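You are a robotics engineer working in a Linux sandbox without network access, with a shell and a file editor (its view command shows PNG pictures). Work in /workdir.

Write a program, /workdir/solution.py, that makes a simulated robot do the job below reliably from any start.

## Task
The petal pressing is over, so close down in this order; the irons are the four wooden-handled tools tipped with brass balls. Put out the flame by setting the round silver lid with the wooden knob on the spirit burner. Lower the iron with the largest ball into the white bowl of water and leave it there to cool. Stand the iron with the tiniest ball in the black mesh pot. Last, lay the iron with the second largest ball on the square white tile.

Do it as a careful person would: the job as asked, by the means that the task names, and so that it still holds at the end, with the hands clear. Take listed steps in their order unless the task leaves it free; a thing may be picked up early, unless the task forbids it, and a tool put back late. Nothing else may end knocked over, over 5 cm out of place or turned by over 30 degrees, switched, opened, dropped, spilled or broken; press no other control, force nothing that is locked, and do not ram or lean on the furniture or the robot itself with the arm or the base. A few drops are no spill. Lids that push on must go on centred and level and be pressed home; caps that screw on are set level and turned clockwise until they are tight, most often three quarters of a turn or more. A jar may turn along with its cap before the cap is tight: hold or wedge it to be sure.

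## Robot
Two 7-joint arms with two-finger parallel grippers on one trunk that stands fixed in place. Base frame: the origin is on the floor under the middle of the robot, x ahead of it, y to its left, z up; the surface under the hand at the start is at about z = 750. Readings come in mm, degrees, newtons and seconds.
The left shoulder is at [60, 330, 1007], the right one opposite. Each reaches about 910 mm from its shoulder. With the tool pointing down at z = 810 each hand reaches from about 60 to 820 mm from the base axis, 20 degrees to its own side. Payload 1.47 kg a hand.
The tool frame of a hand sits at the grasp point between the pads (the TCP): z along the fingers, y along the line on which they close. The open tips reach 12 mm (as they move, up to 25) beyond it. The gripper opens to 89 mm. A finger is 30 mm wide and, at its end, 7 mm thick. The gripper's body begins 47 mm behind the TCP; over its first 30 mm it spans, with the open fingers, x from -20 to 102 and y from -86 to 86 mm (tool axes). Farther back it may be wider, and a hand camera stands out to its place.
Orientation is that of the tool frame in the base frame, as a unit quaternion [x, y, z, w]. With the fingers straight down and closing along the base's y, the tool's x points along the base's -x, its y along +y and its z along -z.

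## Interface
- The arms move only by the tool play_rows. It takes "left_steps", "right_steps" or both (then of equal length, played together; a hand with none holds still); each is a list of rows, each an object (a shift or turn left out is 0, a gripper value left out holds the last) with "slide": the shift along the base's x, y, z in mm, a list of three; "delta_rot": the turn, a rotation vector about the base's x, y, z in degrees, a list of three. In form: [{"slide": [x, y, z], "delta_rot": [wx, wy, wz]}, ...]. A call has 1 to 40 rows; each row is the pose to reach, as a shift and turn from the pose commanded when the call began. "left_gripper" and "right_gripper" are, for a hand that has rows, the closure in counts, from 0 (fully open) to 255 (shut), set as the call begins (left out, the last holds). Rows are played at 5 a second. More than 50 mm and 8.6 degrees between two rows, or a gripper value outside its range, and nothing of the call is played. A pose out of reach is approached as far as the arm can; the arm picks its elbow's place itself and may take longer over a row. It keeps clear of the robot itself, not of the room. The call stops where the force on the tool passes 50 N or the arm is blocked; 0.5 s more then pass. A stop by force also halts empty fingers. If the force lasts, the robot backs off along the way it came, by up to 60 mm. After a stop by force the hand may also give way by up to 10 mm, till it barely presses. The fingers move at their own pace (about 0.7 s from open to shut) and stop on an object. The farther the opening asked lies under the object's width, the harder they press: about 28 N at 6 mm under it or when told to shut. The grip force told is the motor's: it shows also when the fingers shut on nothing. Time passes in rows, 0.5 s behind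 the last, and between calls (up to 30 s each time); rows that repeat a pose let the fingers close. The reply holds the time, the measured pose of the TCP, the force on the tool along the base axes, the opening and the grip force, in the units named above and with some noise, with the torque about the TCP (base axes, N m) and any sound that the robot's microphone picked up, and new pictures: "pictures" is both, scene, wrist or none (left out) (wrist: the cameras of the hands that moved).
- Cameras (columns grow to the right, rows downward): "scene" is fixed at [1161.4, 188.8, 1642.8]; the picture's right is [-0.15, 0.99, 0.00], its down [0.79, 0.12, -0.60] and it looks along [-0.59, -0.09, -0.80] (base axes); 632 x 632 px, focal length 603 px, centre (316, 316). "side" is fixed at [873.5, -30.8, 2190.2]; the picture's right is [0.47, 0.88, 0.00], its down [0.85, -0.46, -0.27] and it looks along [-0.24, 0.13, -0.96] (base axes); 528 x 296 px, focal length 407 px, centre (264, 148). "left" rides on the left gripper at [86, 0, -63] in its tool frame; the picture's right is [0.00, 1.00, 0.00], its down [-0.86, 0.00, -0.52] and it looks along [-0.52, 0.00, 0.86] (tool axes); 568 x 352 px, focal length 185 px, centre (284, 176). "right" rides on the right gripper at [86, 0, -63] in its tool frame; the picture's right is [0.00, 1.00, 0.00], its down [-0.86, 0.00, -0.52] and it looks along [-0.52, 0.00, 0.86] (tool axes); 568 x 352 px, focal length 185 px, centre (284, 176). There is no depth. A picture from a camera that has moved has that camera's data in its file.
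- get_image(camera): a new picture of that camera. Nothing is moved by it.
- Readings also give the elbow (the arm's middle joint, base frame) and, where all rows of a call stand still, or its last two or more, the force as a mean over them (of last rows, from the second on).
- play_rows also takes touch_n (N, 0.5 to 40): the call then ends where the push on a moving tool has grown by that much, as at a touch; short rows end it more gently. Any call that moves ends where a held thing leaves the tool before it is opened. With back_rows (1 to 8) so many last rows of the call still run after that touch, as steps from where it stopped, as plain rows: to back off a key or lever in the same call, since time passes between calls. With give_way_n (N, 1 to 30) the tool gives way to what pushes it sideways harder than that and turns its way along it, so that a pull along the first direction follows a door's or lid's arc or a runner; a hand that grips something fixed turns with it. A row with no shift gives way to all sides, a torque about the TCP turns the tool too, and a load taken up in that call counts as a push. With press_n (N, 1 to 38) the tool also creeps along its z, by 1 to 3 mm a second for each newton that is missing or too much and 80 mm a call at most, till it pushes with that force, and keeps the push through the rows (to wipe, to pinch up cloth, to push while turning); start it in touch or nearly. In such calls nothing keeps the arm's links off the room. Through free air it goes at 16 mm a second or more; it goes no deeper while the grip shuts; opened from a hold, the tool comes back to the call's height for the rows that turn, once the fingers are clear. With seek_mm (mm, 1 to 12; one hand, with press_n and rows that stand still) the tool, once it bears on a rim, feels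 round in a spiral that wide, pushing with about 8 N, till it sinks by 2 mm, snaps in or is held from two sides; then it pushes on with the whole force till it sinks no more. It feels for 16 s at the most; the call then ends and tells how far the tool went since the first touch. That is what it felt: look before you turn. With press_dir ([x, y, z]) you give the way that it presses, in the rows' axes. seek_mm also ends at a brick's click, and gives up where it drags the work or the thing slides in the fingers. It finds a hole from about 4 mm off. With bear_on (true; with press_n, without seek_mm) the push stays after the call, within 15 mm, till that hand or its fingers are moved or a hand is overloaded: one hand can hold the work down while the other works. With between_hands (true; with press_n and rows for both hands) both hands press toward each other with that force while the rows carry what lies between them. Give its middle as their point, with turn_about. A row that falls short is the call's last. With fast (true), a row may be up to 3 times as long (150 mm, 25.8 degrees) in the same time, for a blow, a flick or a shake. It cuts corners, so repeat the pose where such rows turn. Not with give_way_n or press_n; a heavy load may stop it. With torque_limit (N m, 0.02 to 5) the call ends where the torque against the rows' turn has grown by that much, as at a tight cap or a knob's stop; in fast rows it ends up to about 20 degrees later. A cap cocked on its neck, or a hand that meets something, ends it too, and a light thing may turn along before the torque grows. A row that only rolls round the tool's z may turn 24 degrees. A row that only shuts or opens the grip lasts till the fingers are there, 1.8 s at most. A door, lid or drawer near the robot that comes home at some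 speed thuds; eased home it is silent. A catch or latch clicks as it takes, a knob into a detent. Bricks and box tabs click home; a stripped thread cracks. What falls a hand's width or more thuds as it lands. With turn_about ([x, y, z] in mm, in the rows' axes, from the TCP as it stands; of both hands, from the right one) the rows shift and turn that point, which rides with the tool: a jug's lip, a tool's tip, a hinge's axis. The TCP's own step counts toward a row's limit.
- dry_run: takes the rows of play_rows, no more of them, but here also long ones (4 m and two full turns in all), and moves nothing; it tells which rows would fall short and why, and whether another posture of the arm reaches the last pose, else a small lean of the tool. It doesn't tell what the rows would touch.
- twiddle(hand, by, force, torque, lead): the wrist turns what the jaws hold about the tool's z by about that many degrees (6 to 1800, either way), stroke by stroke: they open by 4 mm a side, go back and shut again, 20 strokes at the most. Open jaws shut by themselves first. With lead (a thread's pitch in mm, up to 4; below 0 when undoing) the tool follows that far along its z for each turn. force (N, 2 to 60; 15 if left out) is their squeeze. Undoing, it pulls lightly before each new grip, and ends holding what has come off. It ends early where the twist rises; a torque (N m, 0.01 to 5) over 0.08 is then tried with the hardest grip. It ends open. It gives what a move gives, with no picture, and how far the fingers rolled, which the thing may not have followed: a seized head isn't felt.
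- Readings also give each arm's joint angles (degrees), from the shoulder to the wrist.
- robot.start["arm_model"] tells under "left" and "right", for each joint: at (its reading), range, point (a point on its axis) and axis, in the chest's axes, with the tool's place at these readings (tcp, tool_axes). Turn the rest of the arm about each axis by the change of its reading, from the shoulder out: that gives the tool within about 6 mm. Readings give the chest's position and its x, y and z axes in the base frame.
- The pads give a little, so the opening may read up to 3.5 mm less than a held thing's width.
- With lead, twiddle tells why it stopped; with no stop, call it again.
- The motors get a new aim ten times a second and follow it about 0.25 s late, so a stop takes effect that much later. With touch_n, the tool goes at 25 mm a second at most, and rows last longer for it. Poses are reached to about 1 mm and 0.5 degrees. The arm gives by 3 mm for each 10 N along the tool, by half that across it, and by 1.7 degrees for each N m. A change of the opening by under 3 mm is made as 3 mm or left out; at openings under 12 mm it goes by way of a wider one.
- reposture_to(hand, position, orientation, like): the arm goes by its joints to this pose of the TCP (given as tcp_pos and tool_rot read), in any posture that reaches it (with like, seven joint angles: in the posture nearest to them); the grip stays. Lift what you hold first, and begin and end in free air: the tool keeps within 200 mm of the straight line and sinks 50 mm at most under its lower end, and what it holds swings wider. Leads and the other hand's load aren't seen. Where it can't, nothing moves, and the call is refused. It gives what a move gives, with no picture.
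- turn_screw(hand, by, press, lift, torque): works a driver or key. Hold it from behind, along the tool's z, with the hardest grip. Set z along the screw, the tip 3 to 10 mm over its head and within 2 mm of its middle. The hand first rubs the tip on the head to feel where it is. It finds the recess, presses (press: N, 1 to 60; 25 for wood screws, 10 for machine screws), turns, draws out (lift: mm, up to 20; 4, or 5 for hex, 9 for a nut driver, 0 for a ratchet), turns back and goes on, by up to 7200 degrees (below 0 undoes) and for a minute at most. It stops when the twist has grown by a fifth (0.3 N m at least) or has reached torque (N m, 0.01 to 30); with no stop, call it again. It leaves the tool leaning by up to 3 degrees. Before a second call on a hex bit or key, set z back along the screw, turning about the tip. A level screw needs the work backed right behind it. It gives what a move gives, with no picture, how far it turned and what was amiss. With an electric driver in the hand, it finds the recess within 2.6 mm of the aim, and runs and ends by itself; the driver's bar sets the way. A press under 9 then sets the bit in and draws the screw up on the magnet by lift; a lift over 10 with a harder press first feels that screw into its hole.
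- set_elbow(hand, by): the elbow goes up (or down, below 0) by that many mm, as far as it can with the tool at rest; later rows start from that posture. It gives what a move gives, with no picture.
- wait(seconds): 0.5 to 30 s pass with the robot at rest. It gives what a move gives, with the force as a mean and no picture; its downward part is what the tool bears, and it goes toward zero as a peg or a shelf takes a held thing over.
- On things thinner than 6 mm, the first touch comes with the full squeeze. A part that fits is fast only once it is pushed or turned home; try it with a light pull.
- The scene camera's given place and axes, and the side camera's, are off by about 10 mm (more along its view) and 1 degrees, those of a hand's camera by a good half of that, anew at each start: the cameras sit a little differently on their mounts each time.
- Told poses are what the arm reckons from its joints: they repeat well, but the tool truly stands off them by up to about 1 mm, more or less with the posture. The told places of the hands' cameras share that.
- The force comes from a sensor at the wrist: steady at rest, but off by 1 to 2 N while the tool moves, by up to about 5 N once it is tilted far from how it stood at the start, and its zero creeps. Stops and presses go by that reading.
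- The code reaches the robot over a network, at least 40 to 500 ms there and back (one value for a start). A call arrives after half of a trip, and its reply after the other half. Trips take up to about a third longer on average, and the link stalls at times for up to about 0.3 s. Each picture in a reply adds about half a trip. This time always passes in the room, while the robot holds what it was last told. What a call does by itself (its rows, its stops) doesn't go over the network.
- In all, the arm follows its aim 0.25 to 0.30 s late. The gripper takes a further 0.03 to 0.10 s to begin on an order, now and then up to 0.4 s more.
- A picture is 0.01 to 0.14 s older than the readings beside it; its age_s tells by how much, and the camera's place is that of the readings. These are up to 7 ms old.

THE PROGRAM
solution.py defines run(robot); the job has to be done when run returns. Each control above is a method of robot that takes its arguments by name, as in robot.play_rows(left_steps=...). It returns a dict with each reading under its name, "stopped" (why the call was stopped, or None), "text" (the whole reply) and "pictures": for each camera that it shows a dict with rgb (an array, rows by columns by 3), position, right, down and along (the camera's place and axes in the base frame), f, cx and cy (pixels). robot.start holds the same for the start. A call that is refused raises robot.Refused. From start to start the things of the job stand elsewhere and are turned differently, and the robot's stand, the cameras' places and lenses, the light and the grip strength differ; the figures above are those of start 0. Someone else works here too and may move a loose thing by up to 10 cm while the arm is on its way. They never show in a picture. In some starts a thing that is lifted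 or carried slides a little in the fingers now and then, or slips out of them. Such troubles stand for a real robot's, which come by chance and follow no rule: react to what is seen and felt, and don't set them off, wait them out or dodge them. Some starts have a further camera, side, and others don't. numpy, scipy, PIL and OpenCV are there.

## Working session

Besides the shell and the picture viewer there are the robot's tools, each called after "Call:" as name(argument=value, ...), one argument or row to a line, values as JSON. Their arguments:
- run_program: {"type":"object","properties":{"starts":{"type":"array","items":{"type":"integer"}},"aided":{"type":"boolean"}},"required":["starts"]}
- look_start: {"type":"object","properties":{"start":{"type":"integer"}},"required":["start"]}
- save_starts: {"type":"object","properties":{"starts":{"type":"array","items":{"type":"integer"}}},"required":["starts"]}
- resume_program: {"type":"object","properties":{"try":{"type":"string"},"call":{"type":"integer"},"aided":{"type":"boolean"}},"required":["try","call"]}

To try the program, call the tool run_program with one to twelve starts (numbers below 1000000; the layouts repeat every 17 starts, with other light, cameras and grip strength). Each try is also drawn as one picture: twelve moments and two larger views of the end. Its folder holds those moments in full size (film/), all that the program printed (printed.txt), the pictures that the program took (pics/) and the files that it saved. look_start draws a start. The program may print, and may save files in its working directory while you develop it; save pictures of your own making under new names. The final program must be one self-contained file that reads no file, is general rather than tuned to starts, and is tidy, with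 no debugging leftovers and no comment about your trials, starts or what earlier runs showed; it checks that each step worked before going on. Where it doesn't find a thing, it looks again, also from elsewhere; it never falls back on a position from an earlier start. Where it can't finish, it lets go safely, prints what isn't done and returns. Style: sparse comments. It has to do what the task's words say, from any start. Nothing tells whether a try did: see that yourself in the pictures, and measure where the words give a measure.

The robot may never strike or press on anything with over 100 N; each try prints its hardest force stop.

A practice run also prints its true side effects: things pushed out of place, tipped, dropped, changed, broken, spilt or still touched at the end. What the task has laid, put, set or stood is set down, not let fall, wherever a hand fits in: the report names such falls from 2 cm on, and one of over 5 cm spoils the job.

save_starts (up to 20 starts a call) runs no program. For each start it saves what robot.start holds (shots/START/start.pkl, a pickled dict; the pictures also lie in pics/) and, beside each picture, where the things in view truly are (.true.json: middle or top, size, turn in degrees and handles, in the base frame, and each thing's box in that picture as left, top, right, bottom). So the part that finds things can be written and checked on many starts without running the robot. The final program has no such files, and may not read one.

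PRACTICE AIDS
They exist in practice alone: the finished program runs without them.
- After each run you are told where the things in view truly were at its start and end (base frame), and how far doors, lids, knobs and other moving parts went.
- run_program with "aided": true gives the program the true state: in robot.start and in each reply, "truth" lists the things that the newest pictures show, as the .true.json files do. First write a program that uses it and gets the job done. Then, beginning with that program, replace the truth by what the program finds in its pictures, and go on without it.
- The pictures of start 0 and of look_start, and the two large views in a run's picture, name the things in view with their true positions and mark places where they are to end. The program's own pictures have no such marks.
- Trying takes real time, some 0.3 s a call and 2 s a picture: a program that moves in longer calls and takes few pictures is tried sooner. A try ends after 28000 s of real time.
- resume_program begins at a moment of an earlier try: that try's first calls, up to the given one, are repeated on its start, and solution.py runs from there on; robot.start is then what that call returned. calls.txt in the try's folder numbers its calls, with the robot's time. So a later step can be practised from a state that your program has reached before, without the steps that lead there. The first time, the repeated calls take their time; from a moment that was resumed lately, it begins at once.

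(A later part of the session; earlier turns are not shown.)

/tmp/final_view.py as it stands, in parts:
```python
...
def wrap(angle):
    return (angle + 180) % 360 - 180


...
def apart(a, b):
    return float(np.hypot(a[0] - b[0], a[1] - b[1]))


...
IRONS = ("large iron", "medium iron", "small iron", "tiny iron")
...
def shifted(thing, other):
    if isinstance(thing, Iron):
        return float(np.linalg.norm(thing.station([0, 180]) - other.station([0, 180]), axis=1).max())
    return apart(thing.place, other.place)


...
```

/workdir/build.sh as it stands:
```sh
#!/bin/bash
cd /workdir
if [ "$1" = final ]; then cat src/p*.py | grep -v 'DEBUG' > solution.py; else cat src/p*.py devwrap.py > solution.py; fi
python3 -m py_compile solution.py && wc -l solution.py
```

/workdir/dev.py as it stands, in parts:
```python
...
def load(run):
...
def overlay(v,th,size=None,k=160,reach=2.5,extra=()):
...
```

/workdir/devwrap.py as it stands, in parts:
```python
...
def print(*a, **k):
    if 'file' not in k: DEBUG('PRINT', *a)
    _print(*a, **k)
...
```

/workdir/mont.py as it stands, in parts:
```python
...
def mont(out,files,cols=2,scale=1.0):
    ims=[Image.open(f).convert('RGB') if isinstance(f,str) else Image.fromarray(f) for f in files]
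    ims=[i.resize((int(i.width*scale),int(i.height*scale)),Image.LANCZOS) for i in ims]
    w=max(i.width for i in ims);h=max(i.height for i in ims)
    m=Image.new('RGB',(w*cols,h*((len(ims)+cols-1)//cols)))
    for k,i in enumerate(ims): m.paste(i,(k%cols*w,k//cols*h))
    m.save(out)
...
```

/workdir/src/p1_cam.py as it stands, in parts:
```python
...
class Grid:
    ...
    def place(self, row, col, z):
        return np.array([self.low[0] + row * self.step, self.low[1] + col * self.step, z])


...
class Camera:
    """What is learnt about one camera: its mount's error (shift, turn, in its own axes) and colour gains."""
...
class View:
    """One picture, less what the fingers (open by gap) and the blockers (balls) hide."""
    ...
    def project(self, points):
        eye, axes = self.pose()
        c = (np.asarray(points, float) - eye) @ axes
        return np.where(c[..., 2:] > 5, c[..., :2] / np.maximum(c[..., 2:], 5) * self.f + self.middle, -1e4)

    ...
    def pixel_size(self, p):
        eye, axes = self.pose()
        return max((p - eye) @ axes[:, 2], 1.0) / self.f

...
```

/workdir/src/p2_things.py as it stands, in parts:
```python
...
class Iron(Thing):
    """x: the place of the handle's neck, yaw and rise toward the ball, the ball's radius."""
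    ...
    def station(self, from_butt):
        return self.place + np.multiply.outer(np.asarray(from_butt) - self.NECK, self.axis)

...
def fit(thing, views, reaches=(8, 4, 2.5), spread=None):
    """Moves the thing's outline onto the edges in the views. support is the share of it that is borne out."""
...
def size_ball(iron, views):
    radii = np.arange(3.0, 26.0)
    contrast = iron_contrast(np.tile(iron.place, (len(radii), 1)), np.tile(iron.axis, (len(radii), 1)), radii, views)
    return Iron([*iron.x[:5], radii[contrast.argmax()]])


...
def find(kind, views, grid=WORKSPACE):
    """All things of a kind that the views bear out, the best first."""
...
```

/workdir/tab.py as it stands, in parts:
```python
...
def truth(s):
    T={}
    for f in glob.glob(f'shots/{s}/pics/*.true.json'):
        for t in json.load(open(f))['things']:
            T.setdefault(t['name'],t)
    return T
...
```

View /workdir/runs/015_start678907/film.png

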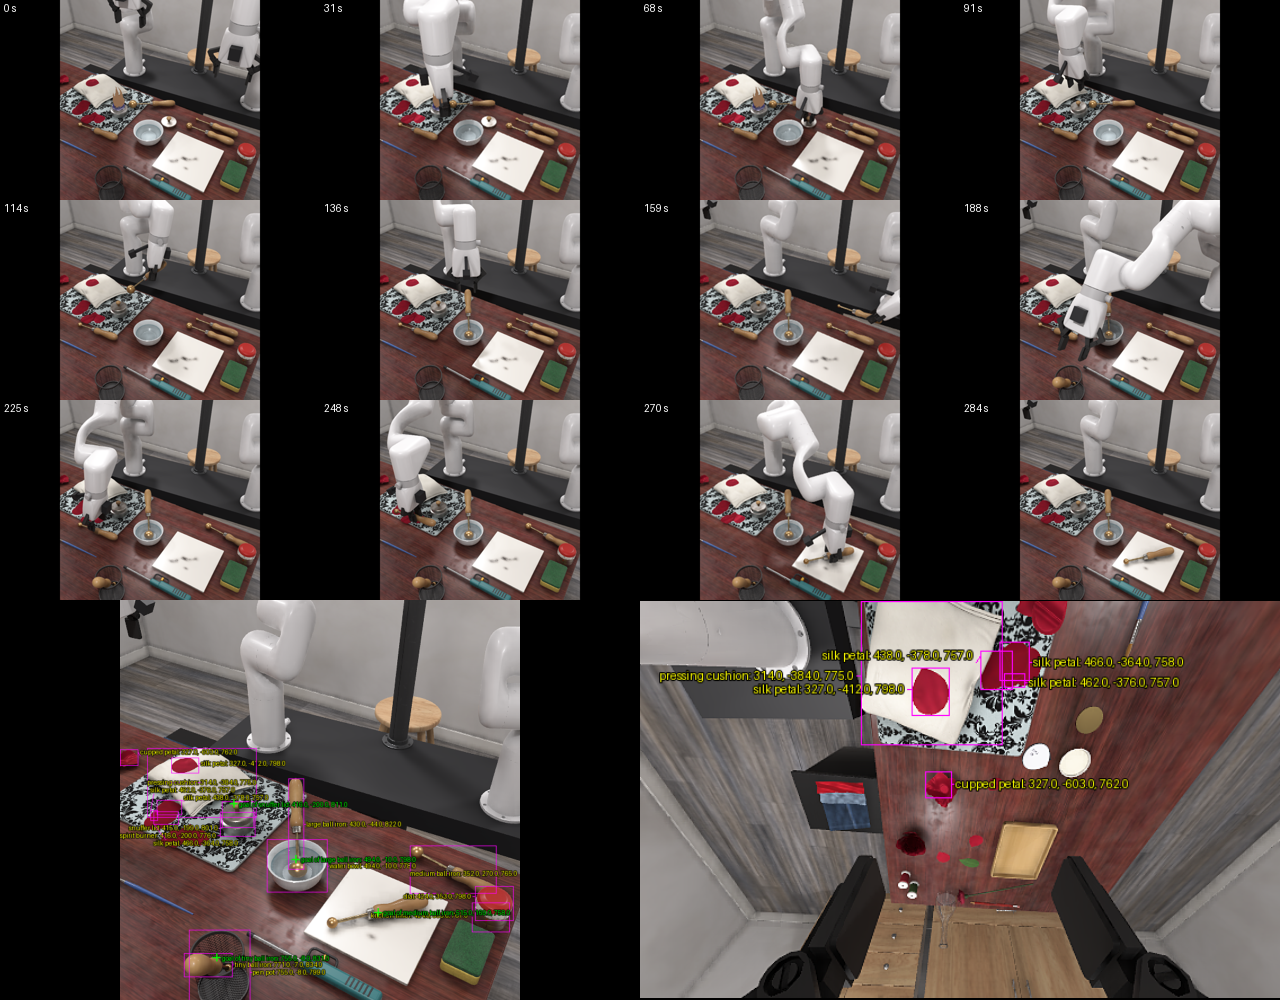

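```bash
cd /workdir && cp solution.py final_v1.py && ./build.sh && cat dev.py mont.py lg.sh
```

```text
1615 solution.py
import numpy as np,pickle,glob,time,sys,os
np.set_printoptions(precision=1,suppress=True,linewidth=170)
def DEBUG(*a):
    if os.environ.get('V'): print(*a)
for f in sorted(glob.glob('/workdir/src/p*.py')): exec(compile(open(f).read(),f,'exec'),globals())
from mont import mont
def load(run):
    d=sorted(glob.glob(f'/workdir/runs/{run}*'))[0]
    D=pickle.load(open(d+'/shots.pkl','rb')); C={}; V=[]
    for k,(m,g) in (D['cams'] or {}).items(): C[k]=Camera(k); C[k].mount=m; C[k].gains=g
    for s in D['shots']:
        s['rgb']=cv2.imdecode(s['rgb'],1); v=View(C.setdefault(s['cam'],Camera(s['cam'])),s)
        v.clear=np.unpackbits(s['clear'])[:v.clear.size].reshape(v.clear.shape).astype(np.float32)
        v.name=s['cam']; v.tag=s['tag']; v.state=s['state']; v.truth=s['truth']; v.s=s; v.index=len(V)
        v.things={k:(Iron if k in IRONS else KINDS[k])(x) for k,x in s['things'].items()}; V.append(v)
    return V
def overlay(v,th,size=None,k=160,reach=2.5,extra=()):
    size=size or {Iron:125,Lid:50,Burner:50,Bowl:75,Pot:90,Tile:150}[type(th)]
    c=th.place-(UP*45 if type(th) is Pot else 0); p=v.project(c); h=size/v.pixel_size(c)
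    M=np.array([[k/h,0,k-p[0]*k/h],[0,k/h,k-p[1]*k/h]]); im=cv2.warpAffine(v.rgb*(.6+.4*v.clear[...,None]),M,(2*k,2*k),flags=cv2.INTER_CUBIC).clip(0,255).astype(np.uint8)
    def dot(q,col): q=M@np.append(q,1); cv2.circle(im,(int(round(q[0])),int(round(q[1]))),1,col,-1)
    for t in (th,*extra):
        for g in t.outline(v.pose()[0]):
            for q in v.project(g[1]): dot(q,(0,255,0))
    e=edges_near(v,th,reach)
    for q,cl in zip(e[0],e[2]):
        if cl>.3: dot(q,(255,0,255))
    return im
import sys
from PIL import Image
def mont(out,files,cols=2,scale=1.0):
    ims=[Image.open(f).convert('RGB') if isinstance(f,str) else Image.fromarray(f) for f in files]
    ims=[i.resize((int(i.width*scale),int(i.height*scale)),Image.LANCZOS) for i in ims]
    w=max(i.width for i in ims);h=max(i.height for i in ims)
    m=Image.new('RGB',(w*cols,h*((len(ims)+cols-1)//cols)))
    for k,i in enumerate(ims): m.paste(i,(k%cols*w,k//cols*h))
    m.save(out)
if __name__=='__main__': mont(sys.argv[1],sys.argv[4:],int(sys.argv[2]),float(sys.argv[3]))
#!/bin/bash
awk -v a=$2 -v b=$3 '$1>=a && $1<=b' runs/$1/log.txt | grep -v -e ' cand ' -e 'every row is in' | grep -v -E "${4:-zzzz}" | sed -e 's/stopped in row/row/; s/; the command.*//' | cut -c1-${5:-190}
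```

Call:
run_program(
  starts=[678907,456783],
  aided=true,
)

```text
start 678907: the program ran to its end; ended at 238 s after 186 calls; force stops 0; side effects: none; picture: runs/016_start678907/film.png
truly, at the start (base frame, mm): snuffer lid middle [377.0, 25.0, 769.0], turned 85.0 degrees; spirit burner middle [415.0, -200.0, 776.0], turned 105.0 degrees; large ball iron middle [308.0, -90.0, 770.0], turned 123.0 degrees; water bowl middle [494.0, -10.0, 778.0], turned -85.0 degrees; tiny ball iron middle [316.0, 213.0, 763.0], turned 84.0 degrees; pen pot middle [754.0, -8.0, 799.0], turned 129.0 degrees; medium ball iron middle [369.0, 200.0, 764.0], turned 86.0 degrees; ceramic tile top [515.0, 169.0, 758.0], turned 85.0 degrees; dial middle [424.0, 352.0, 798.0], turned to 0.0 degrees (shut 0.0, open 355.0); kitchen timer middle [424.0, 352.0, 767.0], turned 85.0 degrees; sponge middle [524.0, 334.0, 766.0]; ceramic tile middle [515.0, 169.0, 754.0], turned 85.0 degrees; lighter trigger middle [642.0, 120.0, 760.0], slid to -0.0 (shut 0.0, open 8.0); long lighter middle [649.0, 104.0, 760.0], turned 85.0 degrees; silk petal middle [488.0, -254.0, 757.0], its own corners [[507.0, -270.0, 758.0], [513.0, -244.0, 757.0], [473.0, -234.0, 757.0], [469.0, -281.0, 760.0]], 100% lying open
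truly, at the end (base frame, mm): snuffer lid middle [418.0, -199.0, 801.0], turned 82.0 degrees; spirit burner middle [417.0, -200.0, 776.0], turned 105.0 degrees; large ball iron middle [429.0, -44.0, 822.0], turned -151.0 degrees; water bowl middle [494.0, -10.0, 778.0], turned -85.0 degrees; tiny ball iron middle [770.0, -6.0, 834.0], turned 11.0 degrees; pen pot middle [754.0, -8.0, 799.0], turned 129.0 degrees; medium ball iron middle [510.0, 165.0, 772.0], turned 40.0 degrees; ceramic tile top [515.0, 169.0, 758.0], turned 85.0 degrees; silk petal middle [327.0, -412.0, 798.0], its own corners [[347.0, -434.0, 797.0], [350.0, -391.0, 799.0], [316.0, -375.0, 801.0], [306.0, -439.0, 797.0]], 100% lying open; dial middle [424.0, 352.0, 798.0], turned to 0.0 degrees (shut 0.0, open 355.0); pressing cushion middle [314.0, -384.0, 775.0]; kitchen timer middle [424.0, 352.0, 767.0], turned 85.0 degrees; silk petal middle [438.0, -378.0, 757.0], its own corners [[454.0, -399.0, 758.0], [452.0, -357.0, 758.0], [422.0, -354.0, 758.0], [415.0, -405.0, 756.0]], 100% lying open; silk petal middle [462.0, -376.0, 757.0], its own corners [[477.0, -399.0, 757.0], [482.0, -360.0, 757.0], [439.0, -350.0, 756.0], [445.0, -392.0, 756.0]], 100% lying open; cupped petal middle [327.0, -603.0, 762.0], its own corners [[351.0, -622.0, 765.0], [348.0, -575.0, 764.0], [305.0, -590.0, 762.0], [302.0, -611.0, 772.0]], 96% lying open; silk petal middle [466.0, -364.0, 758.0], its own corners [[480.0, -386.0, 758.0], [482.0, -343.0, 759.0], [436.0, -352.0, 757.0], [447.0, -384.0, 757.0]], 100% lying open
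truly, parts that move: dial turns from 0 (shut) to 355 (open) degrees: 0 at the start, 0 to 0 on the way, 0 at the end; lighter trigger slides from 0 (shut) to 8 (open) mm: -0 at the start, -0 to -0 on the way, -0 at the end
Done.

start 456783: the program ran to its end; ended at 216 s after 195 calls; force stops 0; side effects: none; picture: runs/016_start456783/film.png
truly, at the start (base frame, mm): snuffer lid middle [409.0, -58.0, 769.0], turned 88.0 degrees; spirit burner middle [457.0, -281.0, 776.0], turned 108.0 degrees; large ball iron middle [345.0, -176.0, 770.0], turned 125.0 degrees; water bowl middle [557.0, -109.0, 778.0], turned 88.0 degrees; tiny ball iron middle [340.0, 127.0, 763.0], turned 87.0 degrees; pen pot middle [878.0, -39.0, 799.0], turned -166.0 degrees; medium ball iron middle [393.0, 116.0, 764.0], turned 88.0 degrees; ceramic tile top [540.0, 92.0, 758.0], turned 88.0 degrees; dial middle [441.0, 271.0, 798.0], turned to 0.0 degrees (shut 0.0, open 355.0); kitchen timer middle [441.0, 271.0, 767.0], turned 88.0 degrees; ceramic tile middle [540.0, 92.0, 754.0], turned 88.0 degrees; silk petal middle [532.0, -332.0, 757.0], its own corners [[552.0, -346.0, 758.0], [556.0, -321.0, 757.0], [516.0, -312.0, 757.0], [515.0, -359.0, 760.0]], 100% lying open; sponge middle [542.0, 257.0, 766.0]; glass board middle [424.0, -404.0, 753.0], turned 88.0 degrees; silk petal middle [533.0, -363.0, 756.0], its own corners [[551.0, -380.0, 756.0], [554.0, -346.0, 756.0], [522.0, -345.0, 757.0], [506.0, -378.0, 757.0]], 100% lying open; silk petal middle [379.0, -497.0, 798.0], its own corners [[400.0, -517.0, 797.0], [401.0, -474.0, 799.0], [366.0, -460.0, 801.0], [359.0, -525.0, 797.0]], 100% lying open
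truly, at the end (base frame, mm): snuffer lid middle [455.0, -281.0, 801.0], turned 93.0 degrees; spirit burner middle [457.0, -280.0, 776.0], turned 107.0 degrees; large ball iron middle [486.0, -129.0, 822.0], turned -165.0 degrees; water bowl middle [557.0, -109.0, 778.0], turned 88.0 degrees; tiny ball iron middle [855.0, -34.0, 844.0], turned 164.0 degrees; pen pot middle [877.0, -38.0, 799.0], turned -166.0 degrees; medium ball iron middle [540.0, 93.0, 773.0], turned 42.0 degrees; ceramic tile top [540.0, 92.0, 758.0], turned 88.0 degrees; silk petal middle [379.0, -497.0, 798.0], its own corners [[400.0, -517.0, 797.0], [401.0, -474.0, 799.0], [366.0, -460.0, 801.0], [359.0, -525.0, 797.0]], 100% lying open; pressing cushion middle [365.0, -469.0, 775.0]; glass board middle [424.0, -404.0, 753.0], turned 88.0 degrees; silk petal middle [488.0, -458.0, 757.0], its own corners [[505.0, -478.0, 758.0], [501.0, -436.0, 758.0], [471.0, -435.0, 758.0], [466.0, -485.0, 756.0]], 100% lying open; dial middle [441.0, 271.0, 798.0], turned to 0.0 degrees (shut 0.0, open 355.0); silk petal middle [512.0, -455.0, 757.0], its own corners [[527.0, -477.0, 757.0], [531.0, -438.0, 757.0], [488.0, -430.0, 756.0], [496.0, -471.0, 756.0]], 100% lying open; silk petal middle [515.0, -442.0, 758.0], its own corners [[531.0, -464.0, 758.0], [531.0, -421.0, 759.0], [485.0, -432.0, 757.0], [497.0, -463.0, 757.0]], 100% lying open; silk petal middle [538.0, -449.0, 756.0], its own corners [[552.0, -473.0, 757.0], [557.0, -431.0, 757.0], [506.0, -433.0, 756.0], [520.0, -469.0, 756.0]], 100% lying open
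truly, parts that move: dial turns from 0 (shut) to 355 (open) degrees: 0 at the start, 0 to 0 on the way, 0 at the end; lighter trigger slides from 0 (shut) to 8 (open) mm: -0 at the start, -0 to -0 on the way, -0 at the end
Done.
```

```bash
cd /workdir && R=runs/015_start678907; awk '$2>185 && $2<256{printf "%s:%s:%s ", $1,$2,substr($4,1,4)}' $R/calls.txt; echo; ls $R/pics/*.png | sed 's/.*\///; s/.png//' | awk -F_ '$1>150' | tr '\n' ' '; cat > rep.py <<'E'
from dev import *
import json
def pics(run, cams):
    C={}
    for k,(m,g) in cams.items(): C[k]=Camera(k); C[k].mount=m; C[k].gains=g
    V={}
    for f in sorted(glob.glob(f'runs/{run}/pics/*.png')):
        n,cam=f.split('/')[-1][:-4].split('_')
        if cam=='side': continue
        p=json.load(open(f[:-3]+'json')); p['rgb']=cv2.imread(f)[...,::-1]
        v=View(C[cam],p,None if cam=='scene' else 46); v.name=cam; v.index=int(n); v.file=f; V[int(n)]=v
    return V
E
python3 - <<'E'
from rep import *
cams=pickle.load(open('runs/016_start678907/shots.pkl','rb'))['cams']
V=pics('015_start678907',cams)
ims=[]
for n,v in V.items():
    if n>157 and v.name!='scene':
        im=v.rgb.astype(np.uint8).copy(); cv2.putText(im,f'{n} {v.name}',(5,25),0,0.9,(255,255,0),2); ims.append(im)
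mont('v/a.png',ims[:20],4,0.6)
E
```

```text
136:187.4:play 137:187.7:get_ 138:188.1:get_ 139:188.6:get_ 140:189.0:get_ 141:189.4:get_ 142:191.3:play 143:193.5:repo 144:193.8:dry_ 145:196.4:play 146:197.3:play 147:197.6:get_ 148:198.0:get_ 149:199.0:dry_ 150:199.2:dry_ 151:201.2:play 152:201.5:get_ 153:201.8:get_ 154:204.3:play 155:206.0:repo 156:207.0:play 157:212.4:repo 158:212.7:dry_ 159:215.3:play 160:216.2:play 161:216.5:get_ 162:216.9:get_ 163:218.1:play 164:220.6:play 165:220.9:get_ 166:222.4:play 167:224.3:play 168:224.6:get_ 169:225.0:get_ 170:226.4:play 171:226.6:get_ 172:227.0:get_ 173:228.2:play 174:230.8:play 175:231.1:get_ 176:233.0:play 177:234.9:play 178:235.2:get_ 179:235.6:get_ 180:236.1:dry_ 181:236.4:dry_ 182:238.6:play 183:239.5:play 184:239.8:get_ 185:240.2:get_ 186:241.4:play 187:243.5:play 188:243.8:get_ 189:245.3:play 190:247.7:play 191:247.9:get_ 192:248.3:get_ 193:249.0:dry_ 194:249.3:dry_ 195:254.6:play 196:254.9:get_ 197:255.3:get_ 198:255.9:get_ 
156_scene 157_left 158_scene 159_left 160_right 166_scene 167_left 171_scene 172_left 181_scene 182_right 185_right 188_scene 189_right 191_scene 192_right 195_right 198_scene 199_right 204_scene 205_right 208_right 211_scene 212_right 216_scene 217_right 218_scene 219_right 231_scene 232_right 233_scene 234_right 
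```

View /workdir/v/a.png

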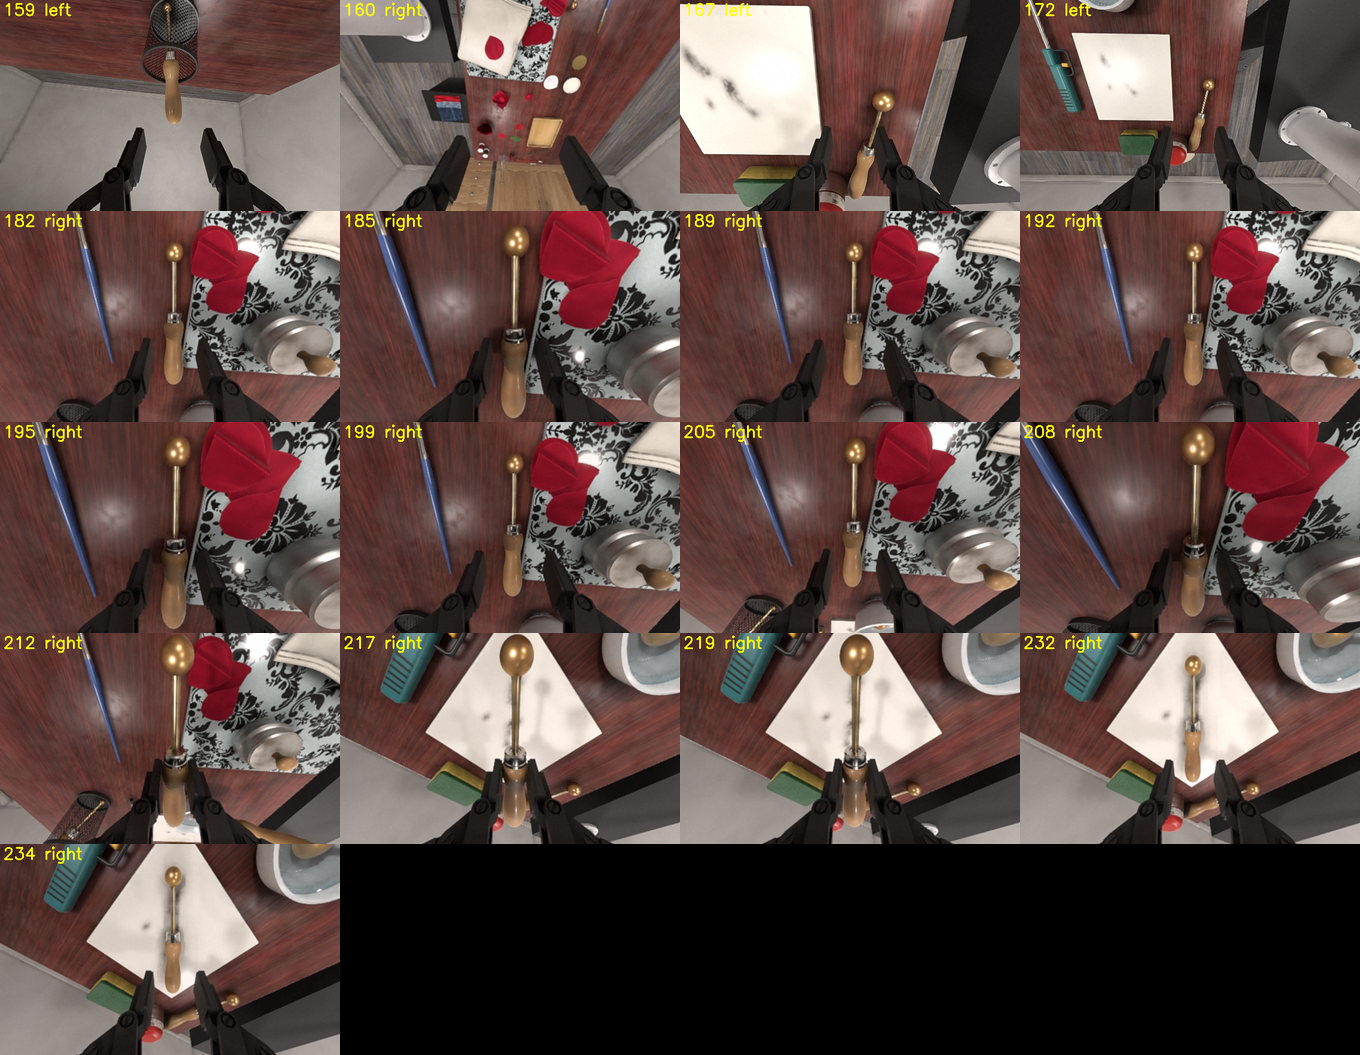

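```bash
cd /workdir && grep -E 'found|spot (medium|small)' runs/016_start678907/log.txt | cut -c1-150; ls runs/015_start678907/pics/*.png | sed 's/.*\///; s/.png//' | awk -F_ '$1<=150' | tr '\n' ' '; V=1 python3 - <<'E'
from rep import *
cams=pickle.load(open('runs/016_start678907/shots.pkl','rb'))['cams']
V=pics('015_start678907',cams)
for ids in ([166,167],[167],[171,172],[172],[171]):
    print(ids); vs=[V[i] for i in ids]
    for th in find(Iron,vs):
        s=size_ball(th,vs); print('  ->',th.x,round(th.support,2),round(th.seen,2),'sized',s.radius,fit(s,vs,(3,2.5)).x)
E
```

```text
39.2 found large iron [303.4 -82.8 769.4 302.5   3.3  18.6] 0.99 ERR [ 0.2 -0.4 -0.1] true [308. -90. 770.] 123.0 3
39.2 found medium iron [369.4 203.4 764.7 265.9   0.4  12.4] 1.0 ERR [0.2 0.6 0.7] true [369. 200. 764.] 86.0 0
39.2 found small iron [ 555.1 -218.1  763.9  270.1   -1.3    7.6] 0.99 ERR [ 0.1 -0.1  1. ] true [ 555. -216.  763.] 90.0 2
39.2 found tiny iron [316.2 207.8 763.2 264.1  -1.2   3.7] 0.94 ERR [0.8 0.7 0.4] true [316. 213. 763.] 84.0 1
39.2 found lid [377.1  25.3 782.3   0.    0. ] 0.96 ERR [-0.   0.2  0.3] true [377.  25. 769.] 85.0 0
39.2 found burner [ 414.4 -199.6  797.9] 0.52 ERR [-0.6  0.4  0.9] true [ 415. -200.  776.] 105.0 0
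39.2 found bowl [494.2 -10.2 804.8] 0.99 ERR [ 0.2 -0.2 -0.2] true [494. -10. 778.] -85.0 0
39.2 found pot [754.3  -7.9 847.6] 0.62 ERR [0.3 0.1 0.6] true [754.  -8. 799.] 129.0 0
39.2 found tile [515.4 168.7 757.4  84.9] 1.0 ERR [ 0.4 -0.3 -0.6] true [515. 169. 758.] 85.0 None
39.2 spot medium iron [13, 14, 15] [369.6 203.4 765.2 265.9   0.4  12.3] sup 0.98 seen 2.1 ERR [0.4 0.7 1.2] true [369. 200. 764.] 86.0 0
39.2 spot small iron [13, 14, 15] [ 555.1 -218.   763.9  270.    -1.3    7.7] sup 0.98 seen 2.0 ERR [ 0.1 -0.1  0.9] true [ 555. -216.  763.] 90.0 2
87.2 spot medium iron [30, 31, 32] [369.6 203.3 765.1 266.1   0.9  12.3] sup 0.96 seen 1.5 ERR [0.4 0.6 1.1] true [369. 200. 764.] 86.0 0
87.2 spot small iron [30, 31, 32] [ 555.1 -218.   763.9  270.2   -1.1    7.9] sup 0.96 seen 2.0 ERR [ 0.1 -0.4  0.9] true [ 555. -216.  763.] 90.0 2
132.5 spot medium iron [44, 45, 46] [369.3 203.2 764.9 265.9   0.5  12.3] sup 0.99 seen 2.1 ERR [0.1 0.4 0.9] true [369. 200. 764.] 86.0 0
132.5 spot small iron [44, 45, 46] [ 554.9 -218.1  763.4  270.2   -1.4    8.1] sup 0.97 seen 2.0 ERR [-0.1 -0.7  0.5] true [ 555. -216.  763.] 90.0 2
183.6 spot medium iron [58, 59, 60] [369.3 203.1 764.9 265.7   0.5  12.3] sup 1.00 seen 1.0 ERR [0.1 0.4 0.9] true [369. 200. 764.] 86.0 0
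183.6 spot small iron [58, 59, 60] [ 554.9 -218.3  763.4  270.2   -1.5    8.1] sup 0.91 seen 0.9 ERR [-0.1 -0.8  0.4] true [ 555. -216.  763.] 90.0 2
193.4 spot medium iron [61, 62] [369.3 202.7 765.3 265.8   0.5  12.9] sup 0.97 seen 1.9 ERR [ 0.1 -0.7  1.3] true [369. 200. 764.] 86.0 0
228.2 spot medium iron [74, 75] [513.1 167.5 770.7 219.9  -1.2  13.8] sup 1.00 seen 1.7 MOVED 60 ERR [-0.2 -0.2 -1.4] true [510. 165. 772.] 40.0 0
000_left 000_right 000_scene 000_side 003_scene 007_left 012_left 016_left 019_left 023_scene 026_right 031_right 035_right 038_right 040_scene 041_left 042_right 047_scene 048_right 051_right 055_scene 056_right 060_scene 061_right 062_scene 063_right 073_scene 074_right 075_scene 076_left 077_right 078_scene 079_left 080_right 087_scene 088_right 091_right 096_scene 097_right 102_scene 103_right 104_scene 105_right 115_scene 116_right 117_scene 118_left 119_right 128_scene 129_left 132_left 136_scene 137_left 143_scene 144_left 145_scene 146_left [166, 167]
    cand Iron [ 555.1 -217.   763.1  269.5   -3.     9.6] 0.87 0.96 1.0
    cand Iron [ 293.4 -115.8  764.8   32.     6.3    7. ] 0.49 0.48 1.0
    cand Iron [361.6 -81.8 769.3  28.5  -5.3   2.4] 0.47 0.68 1.0
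    cand Iron [ 557.3 -199.3  766.1  272.3    0.1    1.1] 0.38 0.46 1.0
    cand Iron [ 267.7 -127.7  764.8   31.5   -0.1    4.7] 0.37 0.28 1.0
    cand Iron [ 309.8 -110.1  765.9  208.7   -5.8   17. ] 0.33 0.78 1.0
    cand Iron [333.  -97.2 765.7 215.   -0.1   8.2] 0.28 0.34 1.0
  -> [ 555.1 -217.   763.1  269.5   -3.     9.6] 0.96 1.0 sized 11.0 [ 555.1 -216.9  762.9  269.4   -3.3    9.9]
  -> [ 309.8 -110.1  765.9  208.7   -5.8   17. ] 0.78 1.0 sized 20.0 [ 310.7 -109.5  766.1  208.7   -6.2   17.6]
  -> [361.6 -81.8 769.3  28.5  -5.3   2.4] 0.68 1.0 sized 3.0 [360.  -82.6 772.8  28.5 -10.1   2.7]
[167]
    cand Iron [351.6 272.5 762.1 256.6   4.1  13.3] 0.34 0.85 0.8
    cand Iron [372.8 357.8 764.8  76.1   0.3   3. ] 0.21 0.54 0.48
    cand Iron [365.8 314.6 767.1  64.5   1.3   3. ] 0.18 0.0 0.26
    cand Iron [372.1 328.  770.1  71.    0.8   3. ] 0.17 0.6 0.4
    cand Iron [337.9 195.3 779.7  75.3  -0.3  10.4] 0.17 0.2 0.9
    cand Iron [395.4 352.3 765.6 242.   -0.6   4.3] 0.16 0.0 0.3
    cand Iron [568.1 316.  764.8  41.5   0.1   3. ] 0.16 0.29 0.42
  -> [351.6 272.5 762.1 256.6   4.1  13.3] 0.85 0.8 sized 13.0 [351.6 272.2 762.  256.7   4.5  13.2]
[171, 172]
    cand Iron [ 554.9 -217.2  762.6  269.5   -3.1    9.8] 0.86 0.98 1.0
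    cand Iron [353.  273.9 764.6 254.7   0.3  12.8] 0.64 0.85 2.0
    cand Iron [ 293.1 -115.8  764.8   31.9    6.1    7. ] 0.49 0.5 1.0
    cand Iron [358.  -83.5 770.1  28.8  -7.6   2.8] 0.47 0.7 1.0
    cand Iron [ 556.9 -192.9  765.7  272.    -0.1    0.8] 0.39 0.44 1.0
    cand Iron [ 267.7 -127.5  765.    32.    -0.1    3.9] 0.37 0.28 1.0
    cand Iron [ 310.3 -109.7  765.4  208.7   -6.3   17.9] 0.34 0.8 1.0
  -> [ 554.9 -217.2  762.6  269.5   -3.1    9.8] 0.98 1.0 sized 11.0 [ 554.8 -217.2  762.5  269.4   -3.3   10. ]
  -> [353.  273.9 764.6 254.7   0.3  12.8] 0.85 2.0 sized 14.0 [353.  273.7 764.6 254.7   0.1  12.7]
  -> [ 310.3 -109.7  765.4  208.7   -6.3   17.9] 0.8 1.0 sized 20.0 [ 310.5 -109.6  765.7  208.7   -6.4   17.9]
  -> [358.  -83.5 770.1  28.8  -7.6   2.8] 0.7 1.0 sized 3.0 [358.5 -83.1 773.1  28.8  -9.9   2.7]
[172]
    cand Iron [353.1 273.2 766.  254.9   0.6  12.7] 0.73 0.98 1.0
    cand Iron [360.9 294.1 765.9 255.3  -0.1   1.7] 0.32 0.48 1.0
    cand Iron [347.6 250.2 762.3  71.6  -0.   22.8] 0.3 0.3 1.0
    cand Iron [341.4 233.7 762.9  74.6   0.6  14.7] 0.23 0.28 1.0
    cand Iron [330.8 193.8 762.4  74.9  -0.8  13.9] 0.21 0.34 1.0
    cand Iron [363.3 312.4 764.5 256.4   0.1   0.6] 0.2 0.46 1.0
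    cand Iron [527.8 286.7 763.9 213.7  -0.1  22. ] 0.15 0.11 0.92
  -> [353.1 273.2 766.  254.9   0.6  12.7] 0.98 1.0 sized 14.0 [353.1 272.6 766.8 254.8   0.6  12.6]
[171]
    cand Iron [ 554.9 -217.2  762.6  269.5   -3.1    9.8] 0.86 0.98 1.0
    cand Iron [351.1 273.3 762.9 255.2   0.9  12.4] 0.55 0.72 1.0
    cand Iron [ 293.1 -115.8  764.8   31.9    6.1    7. ] 0.49 0.5 1.0
    cand Iron [358.  -83.5 770.1  28.8  -7.6   2.8] 0.47 0.7 1.0
    cand Iron [ 556.9 -192.9  765.7  272.    -0.1    0.8] 0.39 0.44 1.0
    cand Iron [ 267.7 -127.5  765.    32.    -0.1    3.9] 0.37 0.28 1.0
    cand Iron [ 310.3 -109.7  765.4  208.7   -6.3   17.9] 0.34 0.8 1.0
  -> [ 554.9 -217.2  762.6  269.5   -3.1    9.8] 0.98 1.0 sized 11.0 [ 554.8 -217.2  762.5  269.4   -3.3   10. ]
  -> [ 310.3 -109.7  765.4  208.7   -6.3   17.9] 0.8 1.0 sized 20.0 [ 310.5 -109.6  765.7  208.7   -6.4   17.9]
  -> [351.1 273.3 762.9 255.2   0.9  12.4] 0.72 1.0 sized 13.0 [350.7 273.6 762.4 255.2   0.8  12.6]
  -> [358.  -83.5 770.1  28.8  -7.6   2.8] 0.7 1.0 sized 3.0 [358.5 -83.1 773.1  28.8  -9.9   2.7]
```

```bash
cd /workdir && python3 - <<'E'
from rep import *
cams=pickle.load(open('runs/016_start456783/shots.pkl','rb'))['cams']
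V=pics('015_start456783',cams)
print(' '.join(f'{n}{v.name[0]}' for n,v in V.items() if n>120))
ims=[]
for n,v in V.items():
    if n>165 and v.name!='scene':
        im=v.rgb.astype(np.uint8)[:,134:434].copy(); cv2.putText(im,f'{n}{v.name[0]} z{v.told[0][2]:.0f}',(5,25),0,0.8,(0,120,255),2); ims.append(im)
print(len(ims)); mont('v/a.png',ims[:32],8,0.6)
E
```

```text
126s 127l 130l 136s 137l 138r 143s 144l 147l 150s 151l 157s 158l 159s 160l 162s 163l 164s 165l 175s 176l 177s 178l 179r 185s 186l 190s 191l 196s 197l 201s 202l 207s 208l 212s 213l 218s 219l 223s 224l 229s 230l 234s 235l 240s 241l 245s 246l 251s 252l 256s 257l 262s 263l 267s 268l 271s 272l 273r 278s 279l 282l 285s 286l 290s 291l 292s 293l 297s 298l 299s 300l 312s 313l 314s 315l
30
```

View /workdir/v/a.png

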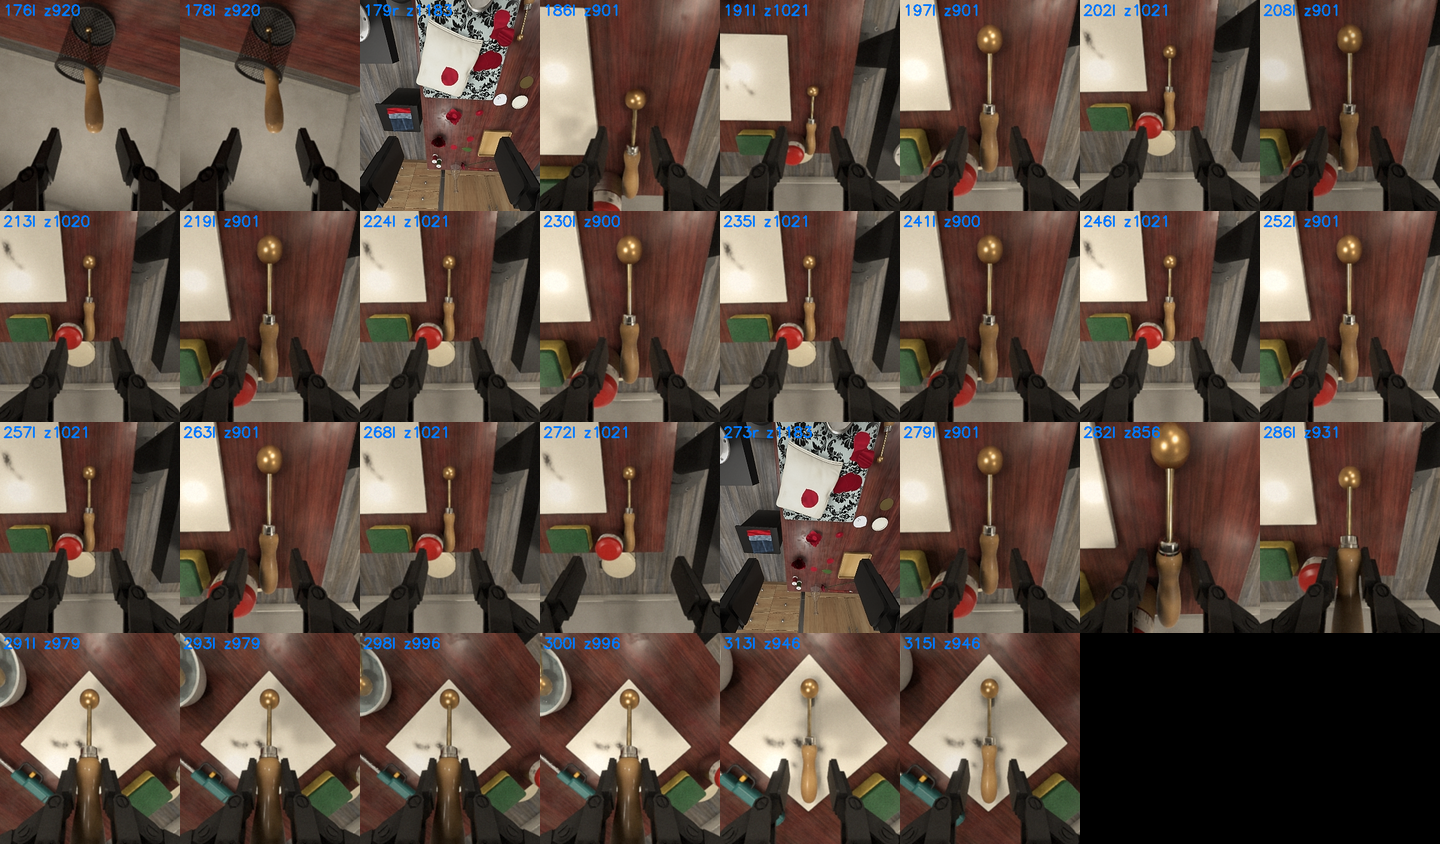

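```bash
cd /workdir && python3 - <<'E'
from rep import *
cams=pickle.load(open('runs/016_start456783/shots.pkl','rb'))['cams']
V=pics('015_start456783',cams)
th=find(Iron,[V[191]])[0]; print(th.x,th.support)
for ids in ([185,186],[186],[190,191],[196,197],[197],[196],[201,202],[202],[207,208],[278,279]):
    vs=[V[i] for i in ids]; t=fit(th,vs,(5,3,2.5),Iron.tracking); s=size_ball(t,vs)
    print(ids,t.x,round(t.support,2),round(t.seen,2),'sized',s.radius,round(fit(s,vs,(3,2.5)).radius,1))
mont('v/a.png',[overlay(V[i],th) for i in (196,197,201,202)],4,1)
E
```

```text
[390.7 202.9 768.6 266.7   2.8  12.7] 0.9
[185, 186] [391.3 202.9 768.2 267.6   3.2  12.7] 0.24 1.8 sized 4.0 2.0
[186] [391.1 203.2 768.6 267.7   2.8  12.7] 0.44 0.78 sized 4.0 1.8
[190, 191] [391.  203.8 766.9 266.7   2.2  12.7] 0.68 2.0 sized 14.0 12.8
[196, 197] [390.4 205.2 766.9 266.6   3.   12.9] 0.59 2.0 sized 14.0 13.3
[197] [390.3 205.5 768.1 266.6   3.8  12.7] 0.88 1.0 sized 13.0 12.7
[196] [393.7 204.  768.5 268.6   2.7  12.6] 0.5 1.0 sized 14.0 11.8
[201, 202] [390.9 205.  766.9 266.5   2.1  12.8] 0.72 2.0 sized 14.0 13.0
[202] [390.7 205.3 768.4 266.4   3.1  12.7] 0.92 1.0 sized 13.0 12.7
[207, 208] [390.4 205.4 766.9 266.7   3.   12.8] 0.6 2.0 sized 14.0 13.3
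[278, 279] [390.9 205.6 766.8 266.5   2.8  12.9] 0.64 2.0 sized 14.0 13.3
```

View /workdir/v/a.png

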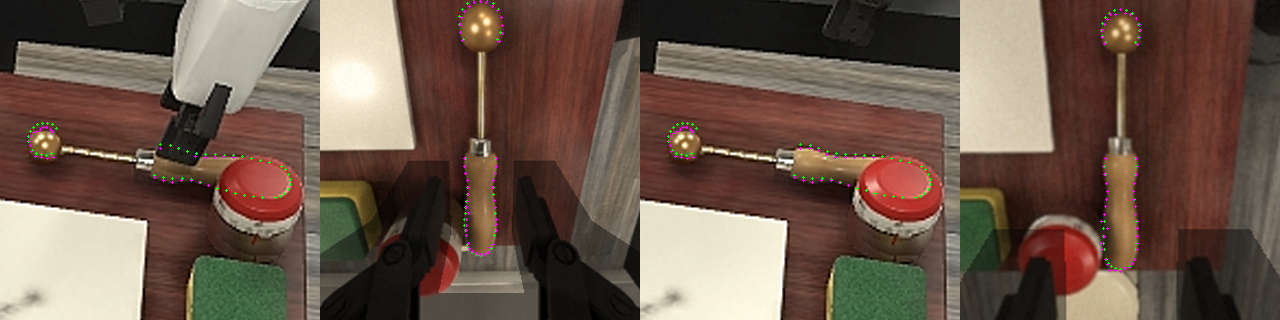

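```bash
cd /workdir && cat > stress.py <<'E'
from dev import *
import multiprocessing as mp
cv2.setNumThreads(1)
def gap(views,p,q):
    g=[np.linalg.norm(v.project(p)-v.project(q))*v.pixel_size(p) for v in views if v.sees(p[None])[0]]
    return max(g) if g else np.linalg.norm(p-q)
def one(run):
    V=load(run+'/'[:0]) if False else load_exact(run); out=[]
    sets=[]
    for i,v in enumerate(V):
        if v.tag=='survey' and v.name!='scene' and i>3: sets+= [([v],13),([V[3],v],13)] if i%2 else []
        elif v.name=='scene' and ('locate' in v.tag or 'refresh' in v.tag):
            w=V[i+1] if 'locate' in v.tag else V[i+1+(v.s['arm']=='right')]
            sets+=[([v,w],i),([w],i)]
    for vs,i in sets:
        nxt=V[min(i+3,len(V)-1)]; T=V[i].things
        if V[i].s['carried'] and V[i].s['carried'] in IRONS+('lid',): kinds=(Bowl,Pot,Tile) if len(vs)==2 else ()
        else: kinds=(Iron,Lid) if apart(T['lid'].place,T['burner'].place)>30 else (Iron,)
        for kind in kinds:
            for th in find(kind,vs):
                r=dict(run=run,ids=[v.index for v in vs],kind=kind.__name__,x=th.x,sup=th.support,seen=th.seen,T={k:t.x for k,t in T.items()},truth={k:t.get('top',t.get('centre')) for k,t in V[i+1].truth.items()},
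                       sees=[bool(v.sees((th.station([55]) if kind is Iron else th.place[None]))[0]) for v in vs])
                if kind is Iron:
                    r['r']=fit(size_ball(th,vs),vs,(3,2.5)).radius
                    r['gap']={k:gap(vs,th.station(55),T[k].station(55)) for k in IRONS}
                out.append(r)
    return out
def load_exact(run):
    g=glob.glob; glob.glob=lambda p:[f'/workdir/runs/{run}']
    try: return load(run)
    finally: glob.glob=g
if __name__=='__main__':
    runs=[d.split('/')[-2] for p in sys.argv[1:] for d in sorted(glob.glob(f'runs/{p}*/shots.pkl'))]
    print(len(runs)); R=[]
    with mp.Pool(2,maxtasksperchild=1) as P:
        for o in P.imap_unordered(one,runs): R+=o; pickle.dump(R,open('stress.pkl','wb'))
    print(len(R))
E
ls -d runs/*/shots.pkl | wc -l; time OMP_NUM_THREADS=1 OPENBLAS_NUM_THREADS=1 python3 stress.py 008 009 013 016
```

```text
55
34
Still running in the background as job /tmp/bash_jobs.1000/296e4cc4e0fa (pid 5762).
```

```bash
cd /workdir && cat > ev.py <<'E'
from dev import *
import collections
R=pickle.load(open('stress.pkl','rb'))
N={'Lid':'snuffer lid','Bowl':'water bowl','Pot':'pen pot','Tile':'ceramic tile'}
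cnt=collections.Counter(); radii=collections.defaultdict(list); PH=[]
for r in R:
    if r['kind']=='Iron':
        th=Iron(r['x']); r['is']=next((k for k in IRONS if (lambda t,o: (t is not None and np.linalg.norm(th.middle-t)<12 and abs(wrap(th.x[3]-o.x[3]))<60) or shifted(th,o)<14)(r['truth'].get(k.replace(' ',' ball ')),Iron(r['T'][k]))),None)
        if r['is']: radii[r['is'],'wrist' if r['sees'][-1] else 'scene'].append(r['r'])
    else:
        t=r['truth'].get(N[r['kind']]); r['is']=r['kind'] if apart(r['x'],t)<15 or apart(r['x'],r['T'][r['kind'].lower()])<15 else None
    cnt[r['kind'],bool(r['is'])]+=1
    if not r['is']: PH.append(r)
if __name__=='__main__':
    print(cnt)
    for k,v in sorted(radii.items()): print(k,len(v),np.percentile(v,[0,1,5,50,95,99,100]))
    for kind in ('Iron','Lid','Bowl','Pot','Tile'):
        P=[r for r in PH if r['kind']==kind]
        if P: print(kind,'phantom sup',np.percentile([r['sup'] for r in P],[10,50,90,100]).round(2).tolist(),'seen',np.percentile([r['seen'] for r in P],[10,50,90,100]).round(2).tolist())
        P=[r for r in R if r['kind']==kind and r['is']]
        print(kind,'real sup',np.percentile([r['sup'] for r in P],[1,10,50]).round(2).tolist(),'seen',np.percentile([r['seen'] for r in P],[1,10,50]).round(2).tolist())
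    c=collections.defaultdict(list)
    for r in PH:
        if r['kind']=='Iron':
            k=min(r['gap'],key=r['gap'].get); o=Iron(r['T'][k])
            key=(k+(' placed' if o.x[4]<-20 else '') if r['gap'][k]<45 else 'elsewhere',)
        else:
            k=min(r['T'],key=lambda k:apart(Iron(r['T'][k]).ball if k in IRONS else r['T'][k],r['x'])); d=apart(Iron(r['T'][k]).ball if k in IRONS else r['T'][k],r['x'])
            key=(k if d<40 else 'elsewhere',)
        c[(r['kind'],*key,'wrist' if r['sees'][-1] else 'scene' if r['sees'][0] else 'none')].append(r)
    for k,v in sorted(c.items()): print(k,len(v),'maxsup',round(max(r['sup'] for r in v),2),'max sup*seen',round(max(r['sup']*min(r['seen'],1) for r in v),2),'r',np.percentile([r.get('r',0) for r in v],[0,50,100]))
E
python3 ev.py
```

```text
Counter({('Iron', True): 2721, ('Lid', True): 346, ('Iron', False): 267, ('Pot', True): 152, ('Tile', True): 143, ('Bowl', False): 93, ('Lid', False): 41, ('Bowl', True): 38, ('Tile', False): 5})
('large iron', 'scene') 91 [17.8 18.  18.3 18.8 20.3 21.2 21.4]
('large iron', 'wrist') 342 [ 2.8 16.9 17.5 18.6 19.7 20.1 20.3]
('medium iron', 'scene') 258 [ 3.   3.  11.6 13.1 13.8 14.  14. ]
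('medium iron', 'wrist') 662 [ 1.7  3.  11.6 13.1 14.4 15.3 20. ]
('small iron', 'scene') 362 [ 4.6  5.9  7.3  9.3 10.  10.2 10.3]
('small iron', 'wrist') 356 [ 1.6  2.8  3.   8.5  9.7 11.9 21. ]
('tiny iron', 'scene') 166 [ 2.   2.7  3.4  4.8  6.2  7.7 11. ]
('tiny iron', 'wrist') 484 [ 1.2  2.3  3.   4.8  6.   6.4 11. ]
Iron phantom sup [0.68, 0.74, 0.88, 1.0] seen [0.36, 1.0, 1.0, 1.58]
Iron real sup [0.79, 0.91, 0.98] seen [0.42, 0.7, 1.0]
Lid phantom sup [0.67, 0.7, 0.73, 0.77] seen [1.0, 1.0, 1.0, 2.0]
Lid real sup [0.86, 0.91, 0.96] seen [0.57, 0.98, 1.17]
Bowl phantom sup [0.67, 0.71, 0.73, 0.75] seen [0.77, 1.0, 1.0, 1.15]
Bowl real sup [0.86, 0.94, 1.0] seen [1.0, 1.0, 1.33]
Pot real sup [0.52, 0.58, 0.72] seen [0.83, 1.0, 1.0]
Tile phantom sup [0.6, 0.6, 0.64, 0.64] seen [0.82, 1.0, 1.0, 1.0]
Tile real sup [0.73, 0.88, 0.98] seen [0.59, 0.85, 1.42]
('Bowl', 'elsewhere', 'scene') 93 maxsup 0.75 max sup*seen 0.75 r [0. 0. 0.]
('Iron', 'elsewhere', 'none') 110 maxsup 0.95 max sup*seen 0.4 r [ 1.   6.1 18. ]
('Iron', 'elsewhere', 'scene') 1 maxsup 0.73 max sup*seen 0.38 r [3. 3. 3.]
('Iron', 'elsewhere', 'wrist') 7 maxsup 0.94 max sup*seen 0.8 r [ 1.3  9.8 13.2]
('Iron', 'large iron', 'scene') 3 maxsup 1.0 max sup*seen 1.0 r [ 2.  18.8 19.2]
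('Iron', 'large iron placed', 'scene') 111 maxsup 0.92 max sup*seen 0.92 r [ 1.2  2.7 17.6]
('Iron', 'medium iron', 'none') 2 maxsup 0.78 max sup*seen 0.42 r [ 2.7  8.  13.4]
('Iron', 'medium iron', 'scene') 1 maxsup 0.73 max sup*seen 0.48 r [2.8 2.8 2.8]
('Iron', 'medium iron', 'wrist') 3 maxsup 0.96 max sup*seen 0.96 r [ 2.8  3.  12.5]
('Iron', 'small iron', 'none') 3 maxsup 0.76 max sup*seen 0.38 r [2.7 2.7 2.7]
('Iron', 'small iron', 'scene') 4 maxsup 0.72 max sup*seen 0.72 r [1.3 1.7 1.8]
('Iron', 'small iron', 'wrist') 5 maxsup 0.73 max sup*seen 0.5 r [3. 3. 3.]
('Iron', 'tiny iron', 'scene') 2 maxsup 0.97 max sup*seen 0.97 r [4.1 4.6 5. ]
('Iron', 'tiny iron', 'wrist') 1 maxsup 0.69 max sup*seen 0.48 r [3. 3. 3.]
('Iron', 'tiny iron placed', 'scene') 14 maxsup 0.88 max sup*seen 0.88 r [ 3.6  5.3 18.8]
('Lid', 'large iron', 'scene') 3 maxsup 0.75 max sup*seen 0.75 r [0. 0. 0.]
('Lid', 'large iron', 'wrist') 38 maxsup 0.77 max sup*seen 0.77 r [0. 0. 0.]
('Tile', 'elsewhere', 'scene') 4 maxsup 0.62 max sup*seen 0.62 r [0. 0. 0.]
('Tile', 'tile', 'scene') 1 maxsup 0.64 max sup*seen 0.45 r [0. 0. 0.]
```

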